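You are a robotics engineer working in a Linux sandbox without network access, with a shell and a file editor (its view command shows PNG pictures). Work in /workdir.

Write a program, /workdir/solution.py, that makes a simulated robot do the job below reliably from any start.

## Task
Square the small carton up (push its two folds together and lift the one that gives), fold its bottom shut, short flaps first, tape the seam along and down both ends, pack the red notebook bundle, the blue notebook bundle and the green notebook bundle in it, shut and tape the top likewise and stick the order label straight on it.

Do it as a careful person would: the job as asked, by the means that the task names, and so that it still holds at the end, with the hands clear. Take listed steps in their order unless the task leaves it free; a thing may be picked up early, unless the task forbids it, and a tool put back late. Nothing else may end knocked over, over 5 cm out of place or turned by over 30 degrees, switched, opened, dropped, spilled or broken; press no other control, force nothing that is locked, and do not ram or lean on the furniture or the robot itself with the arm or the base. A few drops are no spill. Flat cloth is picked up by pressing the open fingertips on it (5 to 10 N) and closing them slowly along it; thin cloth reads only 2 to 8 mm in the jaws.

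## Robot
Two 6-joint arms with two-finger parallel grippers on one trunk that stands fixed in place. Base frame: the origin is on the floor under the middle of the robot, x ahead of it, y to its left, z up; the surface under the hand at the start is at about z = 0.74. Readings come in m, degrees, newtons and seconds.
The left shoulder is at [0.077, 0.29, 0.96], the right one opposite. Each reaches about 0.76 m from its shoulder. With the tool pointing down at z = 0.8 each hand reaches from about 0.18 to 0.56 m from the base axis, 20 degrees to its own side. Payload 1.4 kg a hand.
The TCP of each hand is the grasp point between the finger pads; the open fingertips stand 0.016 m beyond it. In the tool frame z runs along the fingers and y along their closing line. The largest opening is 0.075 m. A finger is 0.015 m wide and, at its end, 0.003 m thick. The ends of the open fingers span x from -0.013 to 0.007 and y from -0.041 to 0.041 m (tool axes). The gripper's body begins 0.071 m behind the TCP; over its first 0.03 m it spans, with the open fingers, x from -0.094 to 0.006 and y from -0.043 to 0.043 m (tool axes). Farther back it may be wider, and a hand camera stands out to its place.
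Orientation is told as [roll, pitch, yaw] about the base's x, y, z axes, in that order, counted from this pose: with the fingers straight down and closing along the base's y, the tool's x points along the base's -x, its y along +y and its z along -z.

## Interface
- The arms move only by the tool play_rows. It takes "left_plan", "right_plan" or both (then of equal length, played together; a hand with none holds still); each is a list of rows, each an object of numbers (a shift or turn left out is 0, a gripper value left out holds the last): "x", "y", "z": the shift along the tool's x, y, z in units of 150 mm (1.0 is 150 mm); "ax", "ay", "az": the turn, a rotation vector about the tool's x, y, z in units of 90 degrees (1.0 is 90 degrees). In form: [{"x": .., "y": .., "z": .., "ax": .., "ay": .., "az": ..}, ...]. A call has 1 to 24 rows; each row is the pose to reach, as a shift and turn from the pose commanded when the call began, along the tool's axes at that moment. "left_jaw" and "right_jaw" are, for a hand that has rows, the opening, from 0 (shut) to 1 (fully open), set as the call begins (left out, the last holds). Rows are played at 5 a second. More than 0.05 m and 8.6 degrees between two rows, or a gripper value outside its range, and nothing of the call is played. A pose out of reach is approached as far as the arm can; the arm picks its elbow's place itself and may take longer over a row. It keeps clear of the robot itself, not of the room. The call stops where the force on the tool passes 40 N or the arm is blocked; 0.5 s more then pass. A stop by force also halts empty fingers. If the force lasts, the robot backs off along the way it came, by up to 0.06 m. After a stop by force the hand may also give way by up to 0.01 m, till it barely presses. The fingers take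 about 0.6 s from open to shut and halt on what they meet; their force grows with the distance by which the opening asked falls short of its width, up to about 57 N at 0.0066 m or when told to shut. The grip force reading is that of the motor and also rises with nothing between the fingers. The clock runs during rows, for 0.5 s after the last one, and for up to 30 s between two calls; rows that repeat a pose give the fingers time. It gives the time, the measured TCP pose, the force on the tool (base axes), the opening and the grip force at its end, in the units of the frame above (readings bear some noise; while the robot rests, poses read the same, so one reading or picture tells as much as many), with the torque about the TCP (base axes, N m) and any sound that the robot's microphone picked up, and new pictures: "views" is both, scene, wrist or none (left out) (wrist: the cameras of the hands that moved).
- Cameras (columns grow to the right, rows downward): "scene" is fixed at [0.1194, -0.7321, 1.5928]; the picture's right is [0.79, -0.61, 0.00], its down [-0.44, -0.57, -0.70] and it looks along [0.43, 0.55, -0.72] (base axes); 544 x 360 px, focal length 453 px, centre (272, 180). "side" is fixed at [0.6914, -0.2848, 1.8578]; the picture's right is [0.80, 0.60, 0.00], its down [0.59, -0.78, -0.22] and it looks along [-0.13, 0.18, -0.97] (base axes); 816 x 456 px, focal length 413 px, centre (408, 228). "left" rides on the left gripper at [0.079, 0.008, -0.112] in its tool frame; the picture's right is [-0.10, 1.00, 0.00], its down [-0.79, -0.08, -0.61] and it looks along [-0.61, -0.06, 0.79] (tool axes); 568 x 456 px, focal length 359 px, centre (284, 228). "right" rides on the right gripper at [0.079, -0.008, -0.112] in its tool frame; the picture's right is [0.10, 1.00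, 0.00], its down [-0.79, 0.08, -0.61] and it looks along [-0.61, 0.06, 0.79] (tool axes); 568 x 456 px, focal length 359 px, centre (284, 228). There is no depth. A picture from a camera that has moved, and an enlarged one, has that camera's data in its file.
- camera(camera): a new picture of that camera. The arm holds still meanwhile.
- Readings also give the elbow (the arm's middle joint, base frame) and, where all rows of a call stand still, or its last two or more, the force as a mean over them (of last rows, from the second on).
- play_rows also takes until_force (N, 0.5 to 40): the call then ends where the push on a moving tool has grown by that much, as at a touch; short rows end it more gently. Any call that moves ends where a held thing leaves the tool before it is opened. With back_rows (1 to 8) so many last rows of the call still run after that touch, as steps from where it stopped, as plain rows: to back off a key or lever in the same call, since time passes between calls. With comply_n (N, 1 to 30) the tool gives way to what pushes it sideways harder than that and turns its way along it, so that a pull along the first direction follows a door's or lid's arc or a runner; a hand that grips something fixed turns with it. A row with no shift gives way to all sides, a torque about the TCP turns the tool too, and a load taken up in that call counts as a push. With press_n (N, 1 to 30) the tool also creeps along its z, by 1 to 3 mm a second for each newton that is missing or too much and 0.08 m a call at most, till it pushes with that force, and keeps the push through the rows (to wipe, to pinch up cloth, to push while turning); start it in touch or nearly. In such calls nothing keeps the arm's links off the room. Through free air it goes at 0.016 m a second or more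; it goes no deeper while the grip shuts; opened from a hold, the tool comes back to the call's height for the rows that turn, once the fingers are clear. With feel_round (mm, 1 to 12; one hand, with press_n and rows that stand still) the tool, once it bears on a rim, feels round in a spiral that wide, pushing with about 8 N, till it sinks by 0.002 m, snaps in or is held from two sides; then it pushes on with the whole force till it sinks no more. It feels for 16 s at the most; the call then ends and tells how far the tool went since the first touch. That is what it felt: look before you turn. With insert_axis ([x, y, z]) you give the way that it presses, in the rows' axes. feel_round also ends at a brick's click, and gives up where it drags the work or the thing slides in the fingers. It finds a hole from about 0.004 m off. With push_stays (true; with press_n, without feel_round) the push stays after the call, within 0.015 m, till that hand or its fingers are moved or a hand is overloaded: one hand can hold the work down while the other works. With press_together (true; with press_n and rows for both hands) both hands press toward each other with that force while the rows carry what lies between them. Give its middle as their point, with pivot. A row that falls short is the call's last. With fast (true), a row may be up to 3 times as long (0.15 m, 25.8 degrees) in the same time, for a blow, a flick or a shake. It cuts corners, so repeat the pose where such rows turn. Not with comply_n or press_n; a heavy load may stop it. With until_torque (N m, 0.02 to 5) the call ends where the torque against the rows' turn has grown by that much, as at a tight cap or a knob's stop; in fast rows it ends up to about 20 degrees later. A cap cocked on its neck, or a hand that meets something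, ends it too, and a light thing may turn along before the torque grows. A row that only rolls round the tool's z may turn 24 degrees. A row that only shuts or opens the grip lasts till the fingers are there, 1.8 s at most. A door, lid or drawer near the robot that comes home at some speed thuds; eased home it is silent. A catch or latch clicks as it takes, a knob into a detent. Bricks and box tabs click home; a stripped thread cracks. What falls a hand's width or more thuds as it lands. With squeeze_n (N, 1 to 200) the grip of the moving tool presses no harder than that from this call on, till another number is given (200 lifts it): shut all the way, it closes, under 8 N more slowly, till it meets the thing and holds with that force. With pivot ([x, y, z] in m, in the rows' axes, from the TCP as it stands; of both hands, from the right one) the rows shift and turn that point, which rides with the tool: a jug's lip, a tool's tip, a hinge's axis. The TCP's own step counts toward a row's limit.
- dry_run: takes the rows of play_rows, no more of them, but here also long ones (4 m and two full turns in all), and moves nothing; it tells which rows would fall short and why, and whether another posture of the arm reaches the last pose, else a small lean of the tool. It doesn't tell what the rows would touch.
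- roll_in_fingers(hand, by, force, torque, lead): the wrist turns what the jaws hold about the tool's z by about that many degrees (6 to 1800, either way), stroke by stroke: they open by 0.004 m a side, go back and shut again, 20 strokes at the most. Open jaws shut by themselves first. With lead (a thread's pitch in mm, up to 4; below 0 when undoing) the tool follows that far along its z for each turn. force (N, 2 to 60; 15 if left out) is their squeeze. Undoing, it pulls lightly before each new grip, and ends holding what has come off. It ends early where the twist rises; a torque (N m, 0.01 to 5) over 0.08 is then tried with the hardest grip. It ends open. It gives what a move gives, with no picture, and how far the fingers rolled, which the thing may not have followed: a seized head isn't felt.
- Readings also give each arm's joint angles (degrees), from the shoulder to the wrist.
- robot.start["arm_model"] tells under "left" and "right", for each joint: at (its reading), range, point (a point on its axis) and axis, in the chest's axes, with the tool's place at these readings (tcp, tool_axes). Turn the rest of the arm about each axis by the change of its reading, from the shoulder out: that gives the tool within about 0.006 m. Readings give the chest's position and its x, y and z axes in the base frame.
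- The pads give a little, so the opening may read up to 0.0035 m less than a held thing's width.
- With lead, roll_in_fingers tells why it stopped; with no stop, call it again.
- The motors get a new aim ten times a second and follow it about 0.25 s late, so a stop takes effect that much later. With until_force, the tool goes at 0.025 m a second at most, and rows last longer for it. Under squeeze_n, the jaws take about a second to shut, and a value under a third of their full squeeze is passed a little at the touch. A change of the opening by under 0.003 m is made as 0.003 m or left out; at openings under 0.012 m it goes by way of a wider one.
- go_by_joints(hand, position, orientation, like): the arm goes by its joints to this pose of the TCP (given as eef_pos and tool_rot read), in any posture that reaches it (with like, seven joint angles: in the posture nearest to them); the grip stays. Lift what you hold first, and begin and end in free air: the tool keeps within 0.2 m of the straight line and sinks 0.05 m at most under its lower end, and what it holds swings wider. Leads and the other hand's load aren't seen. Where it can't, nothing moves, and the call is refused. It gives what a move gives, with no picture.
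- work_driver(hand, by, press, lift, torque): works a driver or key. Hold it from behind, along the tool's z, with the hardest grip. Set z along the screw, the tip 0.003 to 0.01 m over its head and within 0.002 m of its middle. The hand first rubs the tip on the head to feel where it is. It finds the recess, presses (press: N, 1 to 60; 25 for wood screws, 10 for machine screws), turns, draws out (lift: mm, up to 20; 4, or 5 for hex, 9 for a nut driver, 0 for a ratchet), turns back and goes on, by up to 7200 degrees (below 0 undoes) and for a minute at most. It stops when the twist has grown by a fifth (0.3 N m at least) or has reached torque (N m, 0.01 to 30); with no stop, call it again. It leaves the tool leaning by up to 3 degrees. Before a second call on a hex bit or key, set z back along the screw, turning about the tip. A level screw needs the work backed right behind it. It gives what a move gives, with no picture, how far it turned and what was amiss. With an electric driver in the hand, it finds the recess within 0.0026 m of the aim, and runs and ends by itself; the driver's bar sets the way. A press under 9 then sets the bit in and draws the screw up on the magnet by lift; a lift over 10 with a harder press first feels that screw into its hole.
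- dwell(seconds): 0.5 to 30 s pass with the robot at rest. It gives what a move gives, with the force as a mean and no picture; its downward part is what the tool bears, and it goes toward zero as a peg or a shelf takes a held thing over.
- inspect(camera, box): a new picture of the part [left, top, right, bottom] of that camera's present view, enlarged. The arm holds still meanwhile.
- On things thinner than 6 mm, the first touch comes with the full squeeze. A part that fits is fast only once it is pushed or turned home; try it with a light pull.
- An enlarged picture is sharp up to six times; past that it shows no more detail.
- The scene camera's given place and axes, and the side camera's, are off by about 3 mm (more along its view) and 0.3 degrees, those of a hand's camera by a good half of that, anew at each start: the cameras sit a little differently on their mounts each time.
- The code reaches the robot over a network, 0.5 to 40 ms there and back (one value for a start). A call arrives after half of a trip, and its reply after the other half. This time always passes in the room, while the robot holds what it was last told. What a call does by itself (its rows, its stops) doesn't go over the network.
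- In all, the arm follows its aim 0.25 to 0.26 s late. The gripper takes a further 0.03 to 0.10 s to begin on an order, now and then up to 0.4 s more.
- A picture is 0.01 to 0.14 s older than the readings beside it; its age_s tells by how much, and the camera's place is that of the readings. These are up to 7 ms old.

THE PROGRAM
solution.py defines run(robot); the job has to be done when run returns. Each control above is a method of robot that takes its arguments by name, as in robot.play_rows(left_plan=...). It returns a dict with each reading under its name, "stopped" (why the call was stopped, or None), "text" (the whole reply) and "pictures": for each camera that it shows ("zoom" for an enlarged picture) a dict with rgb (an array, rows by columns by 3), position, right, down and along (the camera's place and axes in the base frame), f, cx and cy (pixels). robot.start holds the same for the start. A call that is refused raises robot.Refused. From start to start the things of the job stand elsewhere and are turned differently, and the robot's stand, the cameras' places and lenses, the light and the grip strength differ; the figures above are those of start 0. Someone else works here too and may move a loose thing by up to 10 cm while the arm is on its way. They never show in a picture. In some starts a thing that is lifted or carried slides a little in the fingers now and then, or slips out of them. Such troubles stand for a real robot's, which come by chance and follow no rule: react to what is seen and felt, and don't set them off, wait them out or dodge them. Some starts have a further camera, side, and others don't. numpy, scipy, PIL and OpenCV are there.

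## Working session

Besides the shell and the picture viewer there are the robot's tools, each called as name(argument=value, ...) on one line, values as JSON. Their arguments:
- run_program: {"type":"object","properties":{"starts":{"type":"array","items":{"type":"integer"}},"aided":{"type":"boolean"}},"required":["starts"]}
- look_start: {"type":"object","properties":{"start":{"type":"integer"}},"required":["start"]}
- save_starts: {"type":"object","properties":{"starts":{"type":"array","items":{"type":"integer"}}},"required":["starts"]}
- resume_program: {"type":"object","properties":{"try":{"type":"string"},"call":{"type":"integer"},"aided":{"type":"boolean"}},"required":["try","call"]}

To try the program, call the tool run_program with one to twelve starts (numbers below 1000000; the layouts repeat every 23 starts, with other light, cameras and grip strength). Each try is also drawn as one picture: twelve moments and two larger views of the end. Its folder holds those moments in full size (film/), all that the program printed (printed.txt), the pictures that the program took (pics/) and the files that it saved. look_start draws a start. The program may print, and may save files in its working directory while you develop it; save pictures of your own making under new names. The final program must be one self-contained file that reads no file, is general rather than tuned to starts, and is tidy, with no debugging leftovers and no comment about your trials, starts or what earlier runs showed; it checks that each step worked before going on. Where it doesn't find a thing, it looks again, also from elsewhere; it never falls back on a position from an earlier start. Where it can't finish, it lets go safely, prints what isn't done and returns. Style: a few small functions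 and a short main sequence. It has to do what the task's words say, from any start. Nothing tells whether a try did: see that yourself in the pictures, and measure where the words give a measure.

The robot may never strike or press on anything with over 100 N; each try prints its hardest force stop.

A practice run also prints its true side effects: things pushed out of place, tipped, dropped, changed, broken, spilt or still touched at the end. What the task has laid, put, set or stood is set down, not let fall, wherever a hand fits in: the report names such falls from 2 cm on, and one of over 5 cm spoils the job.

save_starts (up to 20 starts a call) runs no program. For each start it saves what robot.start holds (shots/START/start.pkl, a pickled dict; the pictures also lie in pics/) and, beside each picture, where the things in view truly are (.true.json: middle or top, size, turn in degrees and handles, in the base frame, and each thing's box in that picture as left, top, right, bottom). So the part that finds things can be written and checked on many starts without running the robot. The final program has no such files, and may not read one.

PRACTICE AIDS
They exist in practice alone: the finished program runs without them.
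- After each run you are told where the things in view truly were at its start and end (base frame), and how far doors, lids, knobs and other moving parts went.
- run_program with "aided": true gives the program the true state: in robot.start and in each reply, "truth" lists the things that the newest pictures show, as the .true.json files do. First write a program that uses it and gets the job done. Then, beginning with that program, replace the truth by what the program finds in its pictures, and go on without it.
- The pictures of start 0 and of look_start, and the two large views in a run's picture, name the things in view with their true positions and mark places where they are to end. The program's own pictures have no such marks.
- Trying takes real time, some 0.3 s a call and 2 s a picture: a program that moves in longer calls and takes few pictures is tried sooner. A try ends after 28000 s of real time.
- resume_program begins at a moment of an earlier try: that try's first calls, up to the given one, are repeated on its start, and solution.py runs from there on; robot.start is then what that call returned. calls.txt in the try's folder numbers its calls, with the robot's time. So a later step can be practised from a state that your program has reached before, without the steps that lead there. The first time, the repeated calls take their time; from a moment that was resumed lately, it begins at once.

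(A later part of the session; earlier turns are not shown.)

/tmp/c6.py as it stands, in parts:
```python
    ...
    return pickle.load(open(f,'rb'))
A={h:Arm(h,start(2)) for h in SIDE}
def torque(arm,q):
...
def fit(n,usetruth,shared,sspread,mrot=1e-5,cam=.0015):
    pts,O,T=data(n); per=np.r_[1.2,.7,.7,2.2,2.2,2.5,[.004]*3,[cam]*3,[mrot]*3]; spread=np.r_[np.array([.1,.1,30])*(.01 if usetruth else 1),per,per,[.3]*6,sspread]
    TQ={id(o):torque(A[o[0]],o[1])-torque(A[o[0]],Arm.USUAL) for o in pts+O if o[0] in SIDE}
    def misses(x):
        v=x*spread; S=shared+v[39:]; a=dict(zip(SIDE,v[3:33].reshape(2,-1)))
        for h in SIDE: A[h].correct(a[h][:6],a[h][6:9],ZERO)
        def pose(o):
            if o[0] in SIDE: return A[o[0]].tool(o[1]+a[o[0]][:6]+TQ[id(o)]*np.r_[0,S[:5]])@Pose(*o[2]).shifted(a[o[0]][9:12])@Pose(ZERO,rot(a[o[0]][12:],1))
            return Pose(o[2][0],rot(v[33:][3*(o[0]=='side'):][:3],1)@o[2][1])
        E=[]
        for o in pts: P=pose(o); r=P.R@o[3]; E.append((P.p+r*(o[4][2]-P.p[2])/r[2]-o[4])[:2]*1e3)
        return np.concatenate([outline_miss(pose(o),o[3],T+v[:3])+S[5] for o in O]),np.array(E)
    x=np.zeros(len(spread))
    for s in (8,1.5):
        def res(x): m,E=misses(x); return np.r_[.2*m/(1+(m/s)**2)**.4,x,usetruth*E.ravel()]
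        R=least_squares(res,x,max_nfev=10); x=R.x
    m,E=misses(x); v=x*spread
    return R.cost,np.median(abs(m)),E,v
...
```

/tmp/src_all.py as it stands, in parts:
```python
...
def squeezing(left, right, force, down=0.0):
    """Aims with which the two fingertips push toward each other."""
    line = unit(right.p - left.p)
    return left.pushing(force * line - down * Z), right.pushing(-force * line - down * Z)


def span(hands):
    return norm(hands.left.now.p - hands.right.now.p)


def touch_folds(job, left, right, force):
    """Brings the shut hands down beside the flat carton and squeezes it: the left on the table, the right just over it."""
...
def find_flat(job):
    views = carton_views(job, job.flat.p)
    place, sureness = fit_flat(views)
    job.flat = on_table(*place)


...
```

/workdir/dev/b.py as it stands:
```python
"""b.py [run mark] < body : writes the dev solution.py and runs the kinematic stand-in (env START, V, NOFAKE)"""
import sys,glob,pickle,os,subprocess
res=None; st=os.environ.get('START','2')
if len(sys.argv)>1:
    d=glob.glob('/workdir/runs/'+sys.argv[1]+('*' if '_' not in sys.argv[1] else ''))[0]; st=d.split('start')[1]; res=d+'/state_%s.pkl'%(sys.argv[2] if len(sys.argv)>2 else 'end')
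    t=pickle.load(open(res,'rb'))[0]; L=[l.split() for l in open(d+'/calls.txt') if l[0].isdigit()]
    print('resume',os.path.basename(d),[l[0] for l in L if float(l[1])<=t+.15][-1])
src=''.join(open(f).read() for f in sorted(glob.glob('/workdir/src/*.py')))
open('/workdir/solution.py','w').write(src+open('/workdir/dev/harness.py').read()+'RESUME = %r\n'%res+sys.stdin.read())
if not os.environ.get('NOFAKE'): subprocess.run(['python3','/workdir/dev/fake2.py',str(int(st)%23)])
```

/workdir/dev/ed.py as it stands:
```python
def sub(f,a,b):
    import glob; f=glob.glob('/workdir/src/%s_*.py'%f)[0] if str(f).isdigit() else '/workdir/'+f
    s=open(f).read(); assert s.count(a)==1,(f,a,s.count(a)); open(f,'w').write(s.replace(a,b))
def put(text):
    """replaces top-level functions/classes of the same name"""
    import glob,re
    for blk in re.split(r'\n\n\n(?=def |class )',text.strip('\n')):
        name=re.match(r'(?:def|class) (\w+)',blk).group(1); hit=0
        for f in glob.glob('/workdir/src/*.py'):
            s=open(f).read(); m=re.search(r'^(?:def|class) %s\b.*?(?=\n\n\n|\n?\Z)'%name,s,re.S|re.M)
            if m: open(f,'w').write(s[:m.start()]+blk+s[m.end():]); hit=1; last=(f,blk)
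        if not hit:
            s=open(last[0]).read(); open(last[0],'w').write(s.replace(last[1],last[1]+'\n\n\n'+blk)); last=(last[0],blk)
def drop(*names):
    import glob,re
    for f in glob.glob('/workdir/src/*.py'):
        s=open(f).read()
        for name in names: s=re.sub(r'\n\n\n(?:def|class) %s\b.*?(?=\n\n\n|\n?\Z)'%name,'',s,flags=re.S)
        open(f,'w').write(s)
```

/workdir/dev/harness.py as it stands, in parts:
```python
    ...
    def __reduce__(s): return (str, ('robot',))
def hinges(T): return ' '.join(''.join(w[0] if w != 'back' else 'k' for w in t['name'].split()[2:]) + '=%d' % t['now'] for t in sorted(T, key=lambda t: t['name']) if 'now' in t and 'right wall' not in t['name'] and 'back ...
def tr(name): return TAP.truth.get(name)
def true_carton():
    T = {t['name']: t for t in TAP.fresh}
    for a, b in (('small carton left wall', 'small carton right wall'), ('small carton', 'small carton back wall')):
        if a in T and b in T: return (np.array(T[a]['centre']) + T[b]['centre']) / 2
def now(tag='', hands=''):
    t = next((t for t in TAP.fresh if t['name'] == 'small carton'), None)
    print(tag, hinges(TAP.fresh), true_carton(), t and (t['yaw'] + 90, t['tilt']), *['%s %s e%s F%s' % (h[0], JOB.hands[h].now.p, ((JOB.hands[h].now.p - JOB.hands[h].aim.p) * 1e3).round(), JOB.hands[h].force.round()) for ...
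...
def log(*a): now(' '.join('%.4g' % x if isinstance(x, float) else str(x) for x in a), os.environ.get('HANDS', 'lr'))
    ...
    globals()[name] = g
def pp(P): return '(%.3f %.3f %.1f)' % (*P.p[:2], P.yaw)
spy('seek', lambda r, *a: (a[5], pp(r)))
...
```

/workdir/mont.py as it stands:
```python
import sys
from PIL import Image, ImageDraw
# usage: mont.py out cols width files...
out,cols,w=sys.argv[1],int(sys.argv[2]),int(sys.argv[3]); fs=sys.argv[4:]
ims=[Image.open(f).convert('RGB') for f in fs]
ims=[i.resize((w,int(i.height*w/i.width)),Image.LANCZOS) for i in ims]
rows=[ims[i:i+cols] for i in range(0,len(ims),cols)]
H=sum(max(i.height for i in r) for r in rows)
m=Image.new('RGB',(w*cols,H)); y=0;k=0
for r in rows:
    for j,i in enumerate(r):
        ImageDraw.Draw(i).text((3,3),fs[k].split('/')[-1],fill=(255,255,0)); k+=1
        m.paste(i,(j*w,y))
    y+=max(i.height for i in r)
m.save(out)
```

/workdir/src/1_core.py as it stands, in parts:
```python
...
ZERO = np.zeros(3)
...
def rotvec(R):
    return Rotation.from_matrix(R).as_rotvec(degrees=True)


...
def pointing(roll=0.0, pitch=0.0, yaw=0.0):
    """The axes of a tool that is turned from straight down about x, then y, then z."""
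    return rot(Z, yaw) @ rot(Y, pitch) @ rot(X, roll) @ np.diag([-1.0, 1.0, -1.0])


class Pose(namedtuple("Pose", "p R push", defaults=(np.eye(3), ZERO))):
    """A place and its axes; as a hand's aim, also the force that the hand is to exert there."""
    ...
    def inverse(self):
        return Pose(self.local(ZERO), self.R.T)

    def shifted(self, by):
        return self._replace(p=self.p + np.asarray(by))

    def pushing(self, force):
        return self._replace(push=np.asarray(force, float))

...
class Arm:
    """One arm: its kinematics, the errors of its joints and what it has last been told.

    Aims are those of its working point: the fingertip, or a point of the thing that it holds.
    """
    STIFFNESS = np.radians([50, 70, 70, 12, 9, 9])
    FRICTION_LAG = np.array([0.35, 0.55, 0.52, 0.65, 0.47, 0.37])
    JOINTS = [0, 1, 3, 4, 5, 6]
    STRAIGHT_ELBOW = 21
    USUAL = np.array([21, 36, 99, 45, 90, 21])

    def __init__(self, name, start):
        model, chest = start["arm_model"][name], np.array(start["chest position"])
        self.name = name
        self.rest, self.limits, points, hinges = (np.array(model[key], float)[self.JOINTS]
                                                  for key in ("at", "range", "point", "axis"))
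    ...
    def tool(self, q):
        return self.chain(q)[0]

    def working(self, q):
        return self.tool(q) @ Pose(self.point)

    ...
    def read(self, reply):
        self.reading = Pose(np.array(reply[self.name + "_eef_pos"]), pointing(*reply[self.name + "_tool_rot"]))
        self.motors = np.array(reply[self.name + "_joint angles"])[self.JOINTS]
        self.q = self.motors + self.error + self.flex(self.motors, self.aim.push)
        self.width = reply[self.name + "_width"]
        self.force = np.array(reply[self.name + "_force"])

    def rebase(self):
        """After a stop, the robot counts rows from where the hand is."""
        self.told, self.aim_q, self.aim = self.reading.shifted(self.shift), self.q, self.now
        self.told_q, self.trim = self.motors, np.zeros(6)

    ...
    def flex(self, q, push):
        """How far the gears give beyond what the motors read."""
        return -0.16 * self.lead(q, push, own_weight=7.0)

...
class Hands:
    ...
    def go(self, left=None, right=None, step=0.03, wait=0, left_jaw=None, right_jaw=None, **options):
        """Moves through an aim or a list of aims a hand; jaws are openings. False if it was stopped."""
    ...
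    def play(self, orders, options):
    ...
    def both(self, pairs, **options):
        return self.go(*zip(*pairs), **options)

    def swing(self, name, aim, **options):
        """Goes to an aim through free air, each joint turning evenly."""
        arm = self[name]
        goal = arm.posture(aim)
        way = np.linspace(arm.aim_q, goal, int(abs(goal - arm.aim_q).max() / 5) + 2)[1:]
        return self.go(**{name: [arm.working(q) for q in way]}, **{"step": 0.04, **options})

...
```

```bash
cd /workdir && head -22 runs/052_start5/printed.txt | sed 's/ [a-z]*f=0//g' | cut -c1-220; python3 mont.py /tmp/m.png 3 480 $(ls runs/052_start5/film/*.png | sed -n '8,10p'); ls runs/052_start5/film
```

```text
  fit_flat 0s [ 0.475 -0.243  0.75 ] 0.8966879367973261
  calibrate 60s [ 0.473 -0.237  3.947] 0.7569730088746034
  seek 80s tape gun (0.629 -0.716 -4.5)
  seek 82s red bundle (0.351 0.036 99.7)
  seek 106s tape gun (0.630 -0.712 -3.9)
  fit_flat 132s [ 0.471 -0.237  4.   ] 0.9553580209909096
slide 0.3924 [0, 0] lw=2 [ 0.48  -0.236  0.748] (6.0, 0) l [ 0.435 -0.039  0.743] e[-2.  1. -2.] F[ 3.  1. -1.] r [ 0.477 -0.429  0.743] e[ 7. -5.  0.] F[-10.   1.   1.]
slid 0.3922 lw=2 [ 0.409 -0.211  0.747] (4.0, 1) l [ 0.373 -0.012  0.745] e[-4. -3.  1.] F[-6.  5.  1.] r [ 0.4   -0.404  0.741] e[ 7. -2. -2.] F[ 6. -6. -1.]
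  fit_flat 158s [ 0.404 -0.209  2.75 ] 0.9530655275336126
slack 0.01564 [ 0.392 -0.007  0.742] [ 0.426 -0.401  0.741] lw=2 [ 0.413 -0.208  0.748] (4.0, 0) l [ 0.392 -0.007  0.742] e[-1.  5. -3.] F[ 2.  8. -1.] r [ 0.426 -0.401  0.741] e[ 5. -5. -1.] F[-5. -3.  2.]
9 0 lw=2 [ 0.416 -0.208  0.763] (6.0, 5) l [ 0.39  -0.006  0.741] e[-2.  1. -1.] F[ 3.  8. -2.] r [ 0.434 -0.4    0.774] e[ 7. -1. -7.] F[ -0. -11.  -1.]
14 0 lw=2 [ 0.416 -0.207  0.766] (6.0, 5) l [ 0.388 -0.003  0.738] e[-4.  4. -4.] F[-4. 20.  1.] r [ 0.436 -0.402  0.775] e[10. -3. -6.] F[  1. -16.  -0.]
18 0 lw=2 [ 0.417 -0.207  0.766] (6.0, 6) l [ 0.387 -0.     0.737] e[-5.  7. -6.] F[ 1. 22. -5.] r [ 0.439 -0.403  0.776] e[13. -4. -5.] F[  1. -22.   0.]
21 0 lw=2 [ 0.412 -0.207  0.766] (9.0, 6) l [0.374 0.001 0.735] e[-19.   8.  -7.] F[ 2. 23. -2.] r [ 0.439 -0.403  0.775] e[13. -4. -6.] F[  2. -26.   1.]
  NOTE 179 stopped in row 2 (left hand) the arm was blocked (hand on something outside); the commanded pose is now the measured one
24 0 lw=2 [ 0.414 -0.214  0.762] (13.0, 5) l [0.36  0.002 0.73 ] e[0. 0. 0.] F[-2.  2. -0.] r [ 0.458 -0.422  0.769] e[0. 0. 0.] F[ 2. -3. -1.]
  NOTE 182 stopped in row 11 (right hand) the force on the tool passed its limit at 40 N (the readings are from after the stop); the commanded pose is n
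85 63.39 lw=2 [ 0.406 -0.211  0.839] (3.0, 29) l [ 0.386 -0.024  0.748] e[0. 0. 0.] F[ 2. -1. -3.] r [ 0.409 -0.343  0.865] e[0. 0. 0.] F[ 0. -0.  1.]
95 100.1 lw=2 [ 0.429 -0.241  0.871] (2.0, 41) l [ 0.428 -0.13   0.781] e[-2. -3. 39.] F[-8. 20.  6.] r [ 0.44  -0.353  0.922] e[10. -8. 11.] F[  2. -13.   8.]
101.9 103.6 lw=2 [ 0.429 -0.239  0.873] (2.0, 42) l [ 0.43  -0.134  0.786] e[-0. -7. 44.] F[-7. 20.  6.] r [ 0.443 -0.347  0.926] e[ 13. -21.  18.] F[ -1. -22.  14.]
105.3 104 lw=2 [ 0.429 -0.236  0.875] (2.0, 43) l [ 0.43  -0.134  0.787] e[-0. -7. 45.] F[-9. 20.  6.] r [ 0.445 -0.342  0.931] e[ 15. -26.  24.] F[  0. -23.  17.]
108.3 104.9 lw=2 [ 0.429 -0.233  0.877] (2.0, 44) l [ 0.43  -0.133  0.788] e[-0. -6. 46.] F[-12.  22.   7.] r [ 0.447 -0.335  0.937] e[ 17. -27.  32.] F[ -2. -24.  17.]
00_0s.png
01_21s.png
02_34s.png
03_54s.png
04_74s.png
05_91s.png
06_104s.png
07_123s.png
08_148s.png
09_175s.png
10_195s.png
11_225s.png
```

View /tmp/m.png

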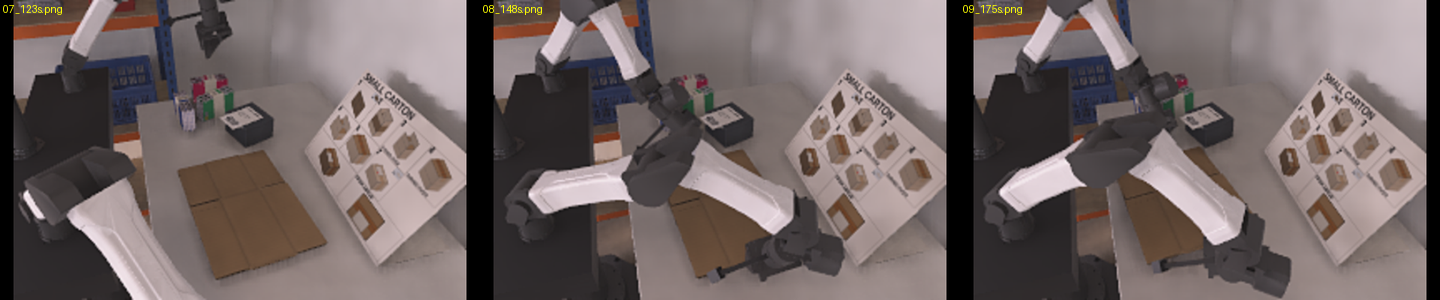

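```bash
cd /workdir && sed -i 's/TQ={id(o):torque(A\[o\[0\]\],o\[1\])-torque(A\[o\[0\]\],Arm.USUAL)/G=lambda t:np.tanh(t\/T0[0]); TQ={id(o):G(torque(A[o[0]],o[1]))/; s/^A={h:Arm/T0=[.2]; Arm.flex=lambda *a:0\nA={h:Arm/' /tmp/c6.py && cat > /tmp/c8.py <<'E'
import sys; sys.path.insert(0,'/tmp')
from c6 import *
for n in map(int,sys.argv[1:]):
    out=[]
    for T0[0] in (.03,.2,1.5):
        c,m,E,v=fit(n,1,np.zeros(6),[.2,.2,1.5,1.5,1.5,1],.2); out+=['| %.1f'%c,v[41:44].round(2)]
    print(n,*out)
E
python3 /tmp/c8.py 2 5 9 > /tmp/a.txt & python3 /tmp/c8.py 14 18 21 22; wait; cat /tmp/a.txt; grep -h '^D0\|^F[0-9]' runs/027*/printed.txt runs/034*/printed.txt runs/01[2-4]*/printed.txt| cut -c1-90
```

```text
14 | 74.5 [0.17 0.06 0.14] | 75.4 [-0.04  0.07  0.46] | 75.6 [-0.13  0.25  0.15]
18 | 65.7 [ 0.13  0.14 -0.18] | 65.1 [ 0.22  0.31 -0.4 ] | 65.7 [ 1.01  1.54 -0.14]
21 | 66.8 [ 0.07  0.21 -0.24] | 64.7 [ 0.29  0.39 -0.49] | 65.4 [ 1.01  1.82 -0.19]
22 | 58.8 [0.07 0.23 0.24] | 55.1 [0.24 0.42 0.55] | 54.9 [1.16 2.04 0.24]
2 | 69.0 [-0.03  0.07 -0.01] | 68.9 [ 0.03  0.14 -0.01] | 68.5 [ 0.38  0.74 -0.  ]
5 | 64.8 [-0.03  0.25  0.12] | 63.2 [0.13 0.38 0.53] | 63.1 [0.91 1.64 0.19]
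9 | 59.6 [0.05 0.21 0.28] | 58.5 [0.13 0.34 0.81] | 58.9 [0.58 1.68 0.38]
D0 0.3769901447635047 [ 0.4348 -0.0259  0.7426] [ 0.4451 -0.4025  0.7542]
F9 -0.0021 kbf=0 ktf=0 kw=175 ftf=0 lbf=0 ltf=0 lw=4 rbf=0 rtf=0 rw=4 ([0.432, -0.132, 0.7
F14 -0.0072 kbf=0 ktf=0 kw=167 ftf=0 lbf=0 ltf=0 lw=12 rbf=0 rtf=0 rw=12 ([0.431, -0.132, 
F18 -0.0102 kbf=0 ktf=0 kw=166 ftf=0 lbf=0 ltf=0 lw=13 rbf=0 rtf=0 rw=13 ([0.429, -0.133, 
F21 -0.0113 kbf=0 ktf=0 kw=166 ftf=0 lbf=0 ltf=0 lw=13 rbf=0 rtf=0 rw=13 ([0.421, -0.137, 
F24 -0.0121 kbf=0 ktf=0 kw=166 ftf=0 lbf=0 ltf=0 lw=14 rbf=0 rtf=0 rw=14 ([0.409, -0.145, 
F8 l p [ 0.434 -0.026  0.751] err [13. 28. -5.] 4.6d F [-1. 12.  3.] q [28. 58. 83. 17. 55
F8 r p [ 0.436 -0.418  0.762] err [  8. -44. -12.] 9.6d F [ -2. -10.  -1.] q [-33.  55.  8
F16 l p [ 0.43  -0.029  0.752] err [ 25.  63. -28.] 12.4d F [-5. 23.  6.] q [28. 58. 83. 1
F16 r p [ 0.442 -0.416  0.762] err [ 22. -83. -24.] 19.9d F [  2. -20.   1.] q [-32.  55. 
F24 l p [ 0.406 -0.04   0.754] err [ 21.  87. -52.] 20.2d F [ 1. 26.  4.] q [30. 58. 83. 2
F24 r p [ 0.463 -0.416  0.761] err [  52. -121.  -40.] 34.0d F [  2. -28.   1.] q [-30.  5
F32 l p [ 0.305 -0.061  0.754] err [0. 0. 0.] 0.0d F [1. 0. 1.] q [38. 59. 85. 32. 46. 34.
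F32 r p [ 0.501 -0.412  0.759] err [0. 0. 0.] 0.0d F [ 5. -4.  1.] q [-27.  55.  83.  35. 
F8 l p [ 0.442 -0.026  0.751] err [21. 29. -5.] 4.9d F [ 0. 11.  2.] q [27. 58. 84. 14. 55
F8 r p [ 0.429 -0.418  0.762] err [  3. -41.  -9.] 8.4d F [  2. -11.  -2.] q [-34.  56.  8
F16 l p [ 0.438 -0.028  0.752] err [ 33.  64. -28.] 12.1d F [-2. 20.  3.] q [28. 58. 84. 1
F16 r p [ 0.428 -0.415  0.762] err [ 11. -79. -22.] 17.0d F [ -1. -19.   0.] q [-33.  57. 
F24 l p [ 0.431 -0.032  0.754] err [ 46.  95. -53.] 20.1d F [ 2. 29.  3.] q [28. 58. 84. 1
F24 r p [ 0.434 -0.412  0.763] err [  24. -112.  -36.] 27.2d F [  1. -29.  -0.] q [-32.  5
F32 l p [ 0.413 -0.03   0.751] err [0. 0. 0.] 0.0d F [-1.  4.  2.] q [29. 57. 84. 21. 56. 
F32 r p [ 0.448 -0.423  0.759] err [0. 0. 0.] 0.0d F [ 4. -6.  0.] q [-31.  56.  82.  49. 
F8 l p [ 0.438 -0.028  0.751] err [17. 26. -5.] 4.1d F [-0. 12.  3.] q [27. 58. 84. 14. 53
F8 r p [ 0.436 -0.424  0.76 ] err [  8. -44. -11.] 9.4d F [  2. -14.  -1.] q [-34.  56.  8
F16 l p [ 0.436 -0.032  0.752] err [ 31.  61. -28.] 11.3d F [ 4. 20.  2.] q [28. 58. 84. 1
F16 r p [ 0.441 -0.421  0.76 ] err [ 21. -83. -23.] 19.5d F [  0. -21.   0.] q [-33.  56. 
F24 l p [ 0.427 -0.037  0.753] err [ 42.  90. -53.] 19.3d F [ 2. 29.  2.] q [29. 58. 84. 1
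F24 r p [ 0.452 -0.42   0.761] err [  40. -119.  -37.] 31.5d F [  1. -29.  -1.] q [-32.  5
F32 l p [ 0.356 -0.044  0.752] err [0. 0. 0.] 0.0d F [-1.  4. -0.] q [33. 58. 85. 28. 50. 
F32 r p [ 0.488 -0.421  0.763] err [0. 0. 0.] 0.0d F [ 4. -5. -2.] q [-30.  56.  80.  42. 
F5 r p [ 0.434 -0.419  0.762] err [  4. -28.  -8.] 6.2d F [ 2. -9. -1.] q [-33.  56.  84. 
F5 r p [ 0.435 -0.418  0.78 ] err [  4. -27. -15.] 6.2d F [ 0. -6. -3.] q [-33.  53.  84. 
F8 r p [ 0.436 -0.417  0.783] err [  8. -42. -17.] 9.8d F [ 1. -9. -1.] q [-32.  53.  84. 
F12 r p [ 0.439 -0.415  0.785] err [ 14. -61. -21.] 14.6d F [ -3. -13.  -1.] q [-32.  53. 
F16 r p [ 0.444 -0.415  0.787] err [ 23. -81. -26.] 20.3d F [  1. -20.  -1.] q [-32.  52. 
```

```bash
cd /workdir && python3 - <<'E'
import sys; sys.path.insert(0,'/workdir/dev')
from ed import *
sub(1,'''        """How far the gears give beyond what the motors read."""
        return -0.16 * self.lead(q, push, own_weight=7.0)''','''        """How far the gears give beyond what the motors read, by bending and by their play."""
        lead = self.lead(q, push, own_weight=7.0)
        return -0.05 * lead - self.PLAY * np.tanh(3 * lead * self.STIFFNESS)''')
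sub(1,"    JOINTS = [0,","    PLAY = np.array([0.08, 0.08, 0.08, 0.2, 0.3, 0.3])\n    JOINTS = [0,")
put('''def touch_folds(job, left, right, force, gap=0.004):
    """Brings both hands down on the table beside the flat carton and squeezes it.

    The gap between the right hand's fingers sets how high its leading fingertip meets the fold.
    """
    hands, along = job.hands, job.flat.R[:, 1]
    hands.swing("left", left.shifted(0.13 * Z), left_jaw=0)
    hands.swing("right", right.shifted(0.13 * Z), right_jaw=gap)
    hands.go(left.shifted(0.02 * Z), right.shifted(0.02 * Z))
    left, right = (aim.shifted(-0.003 * Z).pushing(-1.5 * Z) for aim in (left, right))
    hands.both([(left, right), (left.shifted(-0.015 * along), right.shifted(0.03 * along))], step=0.006)
    left, right = left._replace(p=hands.left.now.p), right._replace(p=hands.right.now.p)
    hands.go(*squeezing(left, right, force, down=1))
    return left, right
''')
sub('dev/harness.py',"and 'right wall' not in t['name']","and abs(t['now']) > 2.9 and 'right wall' not in t['name']")
E
cat > /tmp/body.py <<'E'
def body(job):
    hands=job.hands; find_flat(job)
    for gap in GAPS:
        left, right = touch_folds(job, job.flat @ Pose(0.207 * Y, pointing(-32, 0, 20)), job.flat @ Pose(-0.213 * Y, pointing(45, 0, -20)), 6, gap/1e3)
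        log('gap', gap, hands.right.width, hands.left.width, span(hands), *[rotvec(a.now.R@a.aim.R.T).round() for a in (hands.left,hands.right)])
        for force in (8, 12, 16):
            hands.go(*squeezing(left, right.shifted(job.flat.R @ [0, 0.002, 0.035]), force), step=0.006)
            print(force, '%.4f'%span(hands), tr('small carton left wall')['now'], tr('small carton back wall')['now'])
            if tr('small carton back wall')['now']<174: return
        hands.go(*squeezing(left, right, 5), step=.01); hands.go(*squeezing(left, right, 0))
        hands.both([(left.pushing(ZERO).shifted([0, 0.015, up]), right.pushing(ZERO).shifted([0, -0.015, up])) for up in (0, 0.13)])
        job.flat=job.flat._replace(p=np.r_[(left.p+right.p)[:2]/2,.74])
E
(echo "GAPS=(13,10,7,4,0)"; cat /tmp/body.py) | python3 dev/b.py 052 slid
```

```text
fake 5 t=78
    table right touch_folds 10.2 [908] 
    table right  10.1 [] 
    blue left touch_folds 1.39 [908] 
    blue left  1.33 [] 
resume 052_start5 112
```

```bash
cd /workdir && sed -i 's/pointing(-32, 0, 20)/pointing(-32, 0, 5)/' /tmp/body.py; (echo "GAPS=(13,10,7,4,0)"; cat /tmp/body.py) | python3 dev/b.py 052 slid
```

```text
fake 5 t=77
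    feeder left touch_folds 4.77 [908] 
    table right touch_folds 10.2 [908] 
    feeder left  4.82 [] 
    table right  10.1 [] 
resume 052_start5 112
```

resume_program(try="052_start5", call=112, aided=true)

```text
start 5: the program ran to its end; ended at 237 s after 61 calls; force stops 0; side effects: none; picture: runs/053_start5/film.png
truly, at the start (base frame, m): small carton middle [0.47, -0.159, 0.742], turned -86.0 degrees; notebook bundle middle [0.351, 0.031, 0.786], turned 10.0 degrees; small carton inside top [0.421, -0.162, 0.823], turned -86.0 degrees; notebook bundle middle [0.39, 0.181, 0.786], turned -175.0 degrees; notebook bundle middle [0.502, 0.194, 0.786], turned -68.0 degrees; order label middle [0.552, 0.049, 0.815], turned -72.0 degrees; small carton left bottom flap middle [0.376, -0.135, 0.748], turned to 0.0 degrees (shut 90.0, open 0.0); small carton front bottom flap middle [0.374, -0.166, 0.742], turned to 0.0 degrees (shut 90.0, open 0.0); small carton left wall middle [0.468, -0.129, 0.748], turned to 2.0 degrees (shut 90.0, open 0.0); small carton back bottom flap middle [0.385, -0.325, 0.751], turned to 0.0 degrees (shut 90.0, open 0.0); small carton right bottom flap middle [0.391, -0.355, 0.745], turned to -0.0 degrees (shut 90.0, open 0.0); small carton left top flap middle [0.56, -0.122, 0.748], turned to 0.0 degrees (shut 90.0, open 0.0); small carton back wall middle [0.482, -0.318, 0.751], turned to 178.0 degrees (shut 90.0, open 0.0); small carton front top flap middle [0.566, -0.152, 0.742], turned to 0.0 degrees (shut 90.0, open 0.0); small carton right wall middle [0.484, -0.348, 0.745], turned to 2.0 degrees (shut 90.0, open 0.0); label feeder middle [0.576, 0.057, 0.777], turned -72.0 degrees
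truly, at the end (base frame, m): small carton middle [0.408, -0.11, 0.742], turned -75.0 degrees; notebook bundle middle [0.505, 0.305, 0.786], turned 91.0 degrees; small carton inside top [0.36, -0.123, 0.823], turned -75.0 degrees; notebook bundle middle [0.39, 0.191, 0.786], turned -176.0 degrees; notebook bundle middle [0.502, 0.194, 0.786], turned -68.0 degrees; order label middle [0.552, 0.049, 0.815], turned -72.0 degrees; small carton right bottom flap middle [0.366, -0.318, 0.745], turned to 0.0 degrees (shut 90.0, open 0.0); small carton right wall middle [0.456, -0.294, 0.745], turned to 2.0 degrees (shut 90.0, open 0.0); small carton back bottom flap middle [0.355, -0.289, 0.751], turned to 0.4 degrees (shut 90.0, open 0.0); small carton left wall middle [0.4, -0.081, 0.748], turned to 2.0 degrees (shut 90.0, open 0.0); small carton back wall middle [0.448, -0.265, 0.751], turned to 178.0 degrees (shut 90.0, open 0.0); small carton left top flap middle [0.489, -0.058, 0.749], turned to -0.3 degrees (shut 90.0, open 0.0); small carton left bottom flap middle [0.311, -0.105, 0.748], turned to 0.3 degrees (shut 90.0, open 0.0); label feeder middle [0.576, 0.057, 0.777], turned -72.0 degrees; small carton front top flap middle [0.501, -0.086, 0.742], turned to 0.6 degrees (shut 90.0, open 0.0); small carton back top flap middle [0.541, -0.241, 0.751], turned to 0.4 degrees (shut 90.0, open 0.0)
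truly, parts that move: small carton left bottom flap turns from 90 (shut) to 0 (open) degrees: 0 at the start, 0 to 0.3 on the way, 0.3 at the end; small carton front bottom flap turns from 90 (shut) to 0 (open) degrees: 0 at the start, 0 to 0 on the way, 0 at the end; small carton left wall turns from 90 (shut) to 0 (open) degrees: 2 at the start, 2 to 2 on the way, 2 at the end; small carton back bottom flap turns from 90 (shut) to 0 (open) degrees: 0 at the start, 0 to 0.4 on the way, 0.4 at the end; small carton right bottom flap turns from 90 (shut) to 0 (open) degrees: -0 at the start, -0 to -0 on the way, 0 at the end; small carton left top flap turns from 90 (shut) to 0 (open) degrees: 0 at the start, -0.7 to 0 on the way, -0.3 at the end; small carton back wall turns from 90 (shut) to 0 (open) degrees: 178 at the start, 178 to 178 on the way, 178 at the end; small carton front top flap turns from 90 (shut) to 0 (open) degrees: 0 at the start, 0 to 0.6 on the way, 0.6 at the end
  fit_flat 158s [ 0.404 -0.21   3.   ] 0.9521027079708891
gap 13 0.013 0 0.3854 [-2.  1. -2.] [ 2.  1. -0.]  [ 0.407 -0.214  0.748] (5.0, 0) l [ 0.383 -0.018  0.747] e[ -7. -14.   1.] F[ 5. -0. -2.] r [ 0.422 -0.402  0.751] e[-2. 15.  4.] F[-4.  2.  2.]
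8 0.3836 2.0 178.0
12 0.3825 2.0 178.0
16 0.3820 2.0 178.0
  NOTE 178 stopped in row 6 (right hand) the held thing left the tool; the commanded pose is now the measured one
gap 10 0.009 0 0.3404 [-4. -0. -2.] [5. 3. 1.]  [ 0.417 -0.223  0.746] (7.0, 0) l [ 0.389 -0.027  0.756] e[ -4. -23.  10.] F[ 6. -3. -2.] r [ 0.414 -0.367  0.763] e[-7. 27. 11.] F[-2.  1.  1.]
8 0.3119 2.0 178.0
12 0.2732 2.0 178.0
16 0.2348 2.0 178.0
gap 7 0.006 0 0.3396 [-3.  1. -2.] [5. 3. 1.]  [ 0.42  -0.211  0.746] (9.0, 0) l [ 0.385 -0.015  0.752] e[ -7. -21.   6.] F[ 2. -1. -2.] r [ 0.413 -0.353  0.759] e[-6. 29.  8.] F[-2.  1. -1.]
8 0.3091 2.0 178.0
12 0.2723 2.0 178.0
16 0.2353 2.0 178.0
gap 4 0.0034 0 0.3402 [-3.  0. -2.] [5. 3. 1.]  [ 0.422 -0.196  0.746] (11.0, 0) l [ 0.384 -0.001  0.753] e[ -9. -20.   8.] F[ 3. -1. -3.] r [ 0.41 -0.34  0.76] e[-8. 30. 10.] F[-0.  0. -0.]
8 0.3137 2.0 178.0
12 0.2733 2.0 178.0
16 0.2360 2.0 178.0
gap 0 0 0 0.342 [-4.  1. -2.] [5. 3. 1.]  [ 0.428 -0.186  0.746] (14.0, 0) l [0.383 0.009 0.752] e[ -7. -21.   7.] F[ 4. -2. -4.] r [ 0.41  -0.332  0.757] e[-7. 27.  8.] F[ 3. -1. -2.]
8 0.3089 2.0 178.0
12 0.2754 2.0 178.0
16 0.2404 2.0 178.0
```

```bash
cd /workdir && python3 - <<'E'
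import sys; sys.path.insert(0,'/workdir/dev')
from ed import *
sub(1,'''        """After a stop, the robot counts rows from where the hand is."""
''','''        """After a stop, the robot counts rows from about where the hand is."""
''')
sub(1,"self.told_q, self.trim = self.motors, np.zeros(6)",'''self.told_q, self.trim, self.adrift = self.motors, np.zeros(6), True

    def anchor(self):
        """After a move through free air, what the hand is off its aim shows where rows truly count from."""
        self.told, self.adrift = self.tool(self.q) @ self.tool(self.aim_q).inverse() @ self.told, False''')
sub(1,'''        return self.go(**{name: [arm.working(q) for q in way]}, **{"step": 0.04, **options})''','''        arm.trim = np.zeros(6)
        if self.go(**{name: [arm.working(q) for q in way]}, **{"step": 0.04, **options}) and arm.adrift and len(way) > 2:
            arm.anchor()''')
E
sed -i 's/job.flat @ Pose(0.207 \* Y, pointing(-32, 0, 5))/job.flat @ Pose(0.207 * Y-.015*X, pointing(-32, 0, 15))/; s/-0.213 \* Y,/-0.213 * Y-.015*X,/; s/\[:2\]\/2,.74\]/[:2]\/2+[.015,0],.74]/' /tmp/body.py; (echo "GAPS=(8,6,4,0)"; cat /tmp/body.py) | python3 dev/b.py 052 slid
```

```text
CRASH AttributeError("'Arm' object has no attribute 'adrift'") [(876, 'return [job.eyes.look(name, places[name], middle) for name in names] + job.eyes.'), (490, 'self.hands.swing(name, watching(self.hands[name], place, target, roll), **{name '), (318, 'if self.go(**{name: [arm.working(q) for q in way]}, **{"step": 0.04, **options})')]
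fake 5 t=2
resume 052_start5 112
```

resume_program(try="052_start5", call=112, aided=true)

```text
start 5: the program crashed; ended at 155 s after 1 calls; force stops 0; side effects: none; picture: runs/054_start5/film.png
truly, at the start (base frame, m): small carton middle [0.47, -0.159, 0.742], turned -86.0 degrees; notebook bundle middle [0.351, 0.031, 0.786], turned 10.0 degrees; small carton inside top [0.421, -0.162, 0.823], turned -86.0 degrees; notebook bundle middle [0.39, 0.181, 0.786], turned -175.0 degrees; notebook bundle middle [0.502, 0.194, 0.786], turned -68.0 degrees; order label middle [0.552, 0.049, 0.815], turned -72.0 degrees; small carton left bottom flap middle [0.376, -0.135, 0.748], turned to 0.0 degrees (shut 90.0, open 0.0); small carton front bottom flap middle [0.374, -0.166, 0.742], turned to 0.0 degrees (shut 90.0, open 0.0); small carton left wall middle [0.468, -0.129, 0.748], turned to 2.0 degrees (shut 90.0, open 0.0); small carton back bottom flap middle [0.385, -0.325, 0.751], turned to 0.0 degrees (shut 90.0, open 0.0); small carton right bottom flap middle [0.391, -0.355, 0.745], turned to -0.0 degrees (shut 90.0, open 0.0); small carton left top flap middle [0.56, -0.122, 0.748], turned to 0.0 degrees (shut 90.0, open 0.0); small carton back wall middle [0.482, -0.318, 0.751], turned to 178.0 degrees (shut 90.0, open 0.0); small carton front top flap middle [0.566, -0.152, 0.742], turned to 0.0 degrees (shut 90.0, open 0.0); small carton right wall middle [0.484, -0.348, 0.745], turned to 2.0 degrees (shut 90.0, open 0.0); label feeder middle [0.576, 0.057, 0.777], turned -72.0 degrees
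truly, at the end (base frame, m): small carton middle [0.404, -0.131, 0.742], turned -86.0 degrees; notebook bundle middle [0.505, 0.305, 0.786], turned 91.0 degrees; small carton inside top [0.354, -0.134, 0.824], turned -86.0 degrees; notebook bundle middle [0.39, 0.181, 0.786], turned -175.0 degrees; notebook bundle middle [0.502, 0.194, 0.786], turned -68.0 degrees; order label middle [0.552, 0.049, 0.815], turned -72.0 degrees; small carton right wall middle [0.415, -0.32, 0.745], turned to 2.0 degrees (shut 90.0, open 0.0); small carton right bottom flap middle [0.323, -0.326, 0.745], turned to -0.0 degrees (shut 90.0, open 0.0); small carton back wall middle [0.413, -0.29, 0.751], turned to 178.0 degrees (shut 90.0, open 0.0); small carton back bottom flap middle [0.317, -0.296, 0.751], turned to 0.0 degrees (shut 90.0, open 0.0); small carton right top flap middle [0.507, -0.315, 0.745], turned to 0.0 degrees (shut 90.0, open 0.0); small carton back top flap middle [0.51, -0.284, 0.751], turned to 0.0 degrees (shut 90.0, open 0.0); red tape gun middle [0.362, -0.65, 0.769], turned 17.0 degrees; small carton front bottom flap middle [0.307, -0.136, 0.742], turned to -0.0 degrees (shut 90.0, open 0.0); small carton left bottom flap middle [0.309, -0.106, 0.748], turned to 0.0 degrees (shut 90.0, open 0.0); small carton left wall middle [0.402, -0.101, 0.748], turned to 2.0 degrees (shut 90.0, open 0.0)
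truly, parts that move: small carton left bottom flap turns from 90 (shut) to 0 (open) degrees: 0 at the start, 0 to 0 on the way, 0 at the end; small carton front bottom flap turns from 90 (shut) to 0 (open) degrees: 0 at the start, 0 to 0 on the way, -0 at the end; small carton left wall turns from 90 (shut) to 0 (open) degrees: 2 at the start, 2 to 2 on the way, 2 at the end; small carton back bottom flap turns from 90 (shut) to 0 (open) degrees: 0 at the start, 0 to 0 on the way, 0 at the end; small carton right bottom flap turns from 90 (shut) to 0 (open) degrees: -0 at the start, -0 to -0 on the way, -0 at the end; small carton left top flap turns from 90 (shut) to 0 (open) degrees: 0 at the start, 0 to 0 on the way, 0 at the end; small carton back wall turns from 90 (shut) to 0 (open) degrees: 178 at the start, 178 to 178 on the way, 178 at the end; small carton front top flap turns from 90 (shut) to 0 (open) degrees: 0 at the start, 0 to 0 on the way, 0 at the end
Traceback (most recent call last):
  File "solution.py", line 1067, in run
    try: body(JOB)
         ~~~~^^^^^
  File "solution.py", line 1101, in body
    hands=job.hands; find_flat(job)
                     ~~~~~~~~~^^^^^
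  File "solution.py", line 921, in find_flat
    views = carton_views(job, job.flat.p)
  File "solution.py", line 876, in carton_views
    return [job.eyes.look(name, places[name], middle) for name in names] + job.eyes.enlarged(middle, 0.24)
            ~~~~~~~~~~~~~^^^^^^^^^^^^^^^^^^^^^^^^^^^^
  File "solution.py", line 490, in look
    self.hands.swing(name, watching(self.hands[name], place, target, roll), **{name + "_jaw": 0})
    ~~~~~~~~~~~~~~~~^^^^^^^^^^^^^^^^^^^^^^^^^^^^^^^^^^^^^^^^^^^^^^^^^^^^^^^^^^^^^^^^^^^^^^^^^^^^^
  File "solution.py", line 318, in swing
    if self.go(**{name: [arm.working(q) for q in way]}, **{"step": 0.04, **options}) and arm.adrift and len(way) > 2:
                                                                                         ^^^^^^^^^^
AttributeError: 'Arm' object has no attribute 'adrift'
```

```bash
cd /workdir && sed -i 's/^def pp(P):/Arm.adrift = False\ndef pp(P):/' dev/harness.py && (echo "GAPS=(8,6,4,0)"; cat /tmp/body.py) | python3 dev/b.py 052 slid
```

```text
fake 5 t=64
    table right touch_folds 8.4 [914] 
    table right  8.36 [] 
    blue left touch_folds -2.32 [914] 
    blue left  -2.38 [] 
resume 052_start5 112
```

resume_program(try="052_start5", call=112, aided=true)

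```text
start 5: the program ran to its end; ended at 171 s after 13 calls; force stops 0; side effects: order carton is still touched; order carton right is still touched; order carton back is still touched; order carton left is still touched; picture: runs/055_start5/film.png
truly, at the start (base frame, m): small carton middle [0.47, -0.159, 0.742], turned -86.0 degrees; notebook bundle middle [0.351, 0.031, 0.786], turned 10.0 degrees; small carton inside top [0.421, -0.162, 0.823], turned -86.0 degrees; notebook bundle middle [0.39, 0.181, 0.786], turned -175.0 degrees; notebook bundle middle [0.502, 0.194, 0.786], turned -68.0 degrees; order label middle [0.552, 0.049, 0.815], turned -72.0 degrees; small carton left bottom flap middle [0.376, -0.135, 0.748], turned to 0.0 degrees (shut 90.0, open 0.0); small carton front bottom flap middle [0.374, -0.166, 0.742], turned to 0.0 degrees (shut 90.0, open 0.0); small carton left wall middle [0.468, -0.129, 0.748], turned to 2.0 degrees (shut 90.0, open 0.0); small carton back bottom flap middle [0.385, -0.325, 0.751], turned to 0.0 degrees (shut 90.0, open 0.0); small carton right bottom flap middle [0.391, -0.355, 0.745], turned to -0.0 degrees (shut 90.0, open 0.0); small carton left top flap middle [0.56, -0.122, 0.748], turned to 0.0 degrees (shut 90.0, open 0.0); small carton back wall middle [0.482, -0.318, 0.751], turned to 178.0 degrees (shut 90.0, open 0.0); small carton front top flap middle [0.566, -0.152, 0.742], turned to 0.0 degrees (shut 90.0, open 0.0); small carton right wall middle [0.484, -0.348, 0.745], turned to 2.0 degrees (shut 90.0, open 0.0); label feeder middle [0.576, 0.057, 0.777], turned -72.0 degrees
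truly, at the end (base frame, m): small carton middle [0.4, -0.128, 0.744], turned -85.0 degrees; notebook bundle middle [0.505, 0.305, 0.786], turned 91.0 degrees; small carton inside top [0.35, -0.131, 0.825], turned -85.0 degrees; notebook bundle middle [0.39, 0.181, 0.786], turned -175.0 degrees; notebook bundle middle [0.502, 0.194, 0.786], turned -68.0 degrees; order label middle [0.552, 0.049, 0.815], turned -72.0 degrees; small carton left wall middle [0.397, -0.097, 0.761], turned to 10.4 degrees (shut 90.0, open 0.0); small carton right wall middle [0.415, -0.317, 0.761], turned to 10.4 degrees (shut 90.0, open 0.0); small carton left bottom flap middle [0.305, -0.104, 0.761], turned to 0.0 degrees (shut 90.0, open 0.0); small carton right bottom flap middle [0.323, -0.324, 0.761], turned to -0.0 degrees (shut 90.0, open 0.0); small carton back wall middle [0.412, -0.285, 0.779], turned to 169.6 degrees (shut 90.0, open 0.0); small carton front bottom flap middle [0.304, -0.136, 0.744], turned to 0.0 degrees (shut 90.0, open 0.0); small carton back bottom flap middle [0.316, -0.293, 0.779], turned to 0.0 degrees (shut 90.0, open 0.0); small carton left top flap middle [0.489, -0.089, 0.761], turned to 0.0 degrees (shut 90.0, open 0.0); small carton front top flap middle [0.496, -0.121, 0.744], turned to 0.0 degrees (shut 90.0, open 0.0); small carton back top flap middle [0.508, -0.277, 0.779], turned to 0.0 degrees (shut 90.0, open 0.0)
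truly, parts that move: small carton left bottom flap turns from 90 (shut) to 0 (open) degrees: 0 at the start, 0 to 0 on the way, 0 at the end; small carton front bottom flap turns from 90 (shut) to 0 (open) degrees: 0 at the start, 0 to 0 on the way, 0 at the end; small carton left wall turns from 90 (shut) to 0 (open) degrees: 2 at the start, 2 to 10.4 on the way, 10.4 at the end; small carton back bottom flap turns from 90 (shut) to 0 (open) degrees: 0 at the start, 0 to 0 on the way, 0 at the end; small carton right bottom flap turns from 90 (shut) to 0 (open) degrees: -0 at the start, -0 to -0 on the way, -0 at the end; small carton left top flap turns from 90 (shut) to 0 (open) degrees: 0 at the start, 0 to 0 on the way, 0 at the end; small carton back wall turns from 90 (shut) to 0 (open) degrees: 178 at the start, 169.6 to 178 on the way, 169.6 at the end; small carton front top flap turns from 90 (shut) to 0 (open) degrees: 0 at the start, 0 to 0 on the way, 0 at the end
  fit_flat 158s [ 0.404 -0.21   3.   ] 0.9526248516388204
gap 8 0.0076 0 0.3953 [-1.  0. -1.] [1. 1. 0.]  [ 0.407 -0.21   0.747] (4.0, 0) l [ 0.371 -0.013  0.747] e[ -3. -10.   2.] F[ 1.  3. -0.] r [ 0.402 -0.407  0.745] e[-2.  6. -0.] F[-4. -2.  1.]
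8 0.3948 2.0 178.0
12 0.3925 10.2 169.8
```

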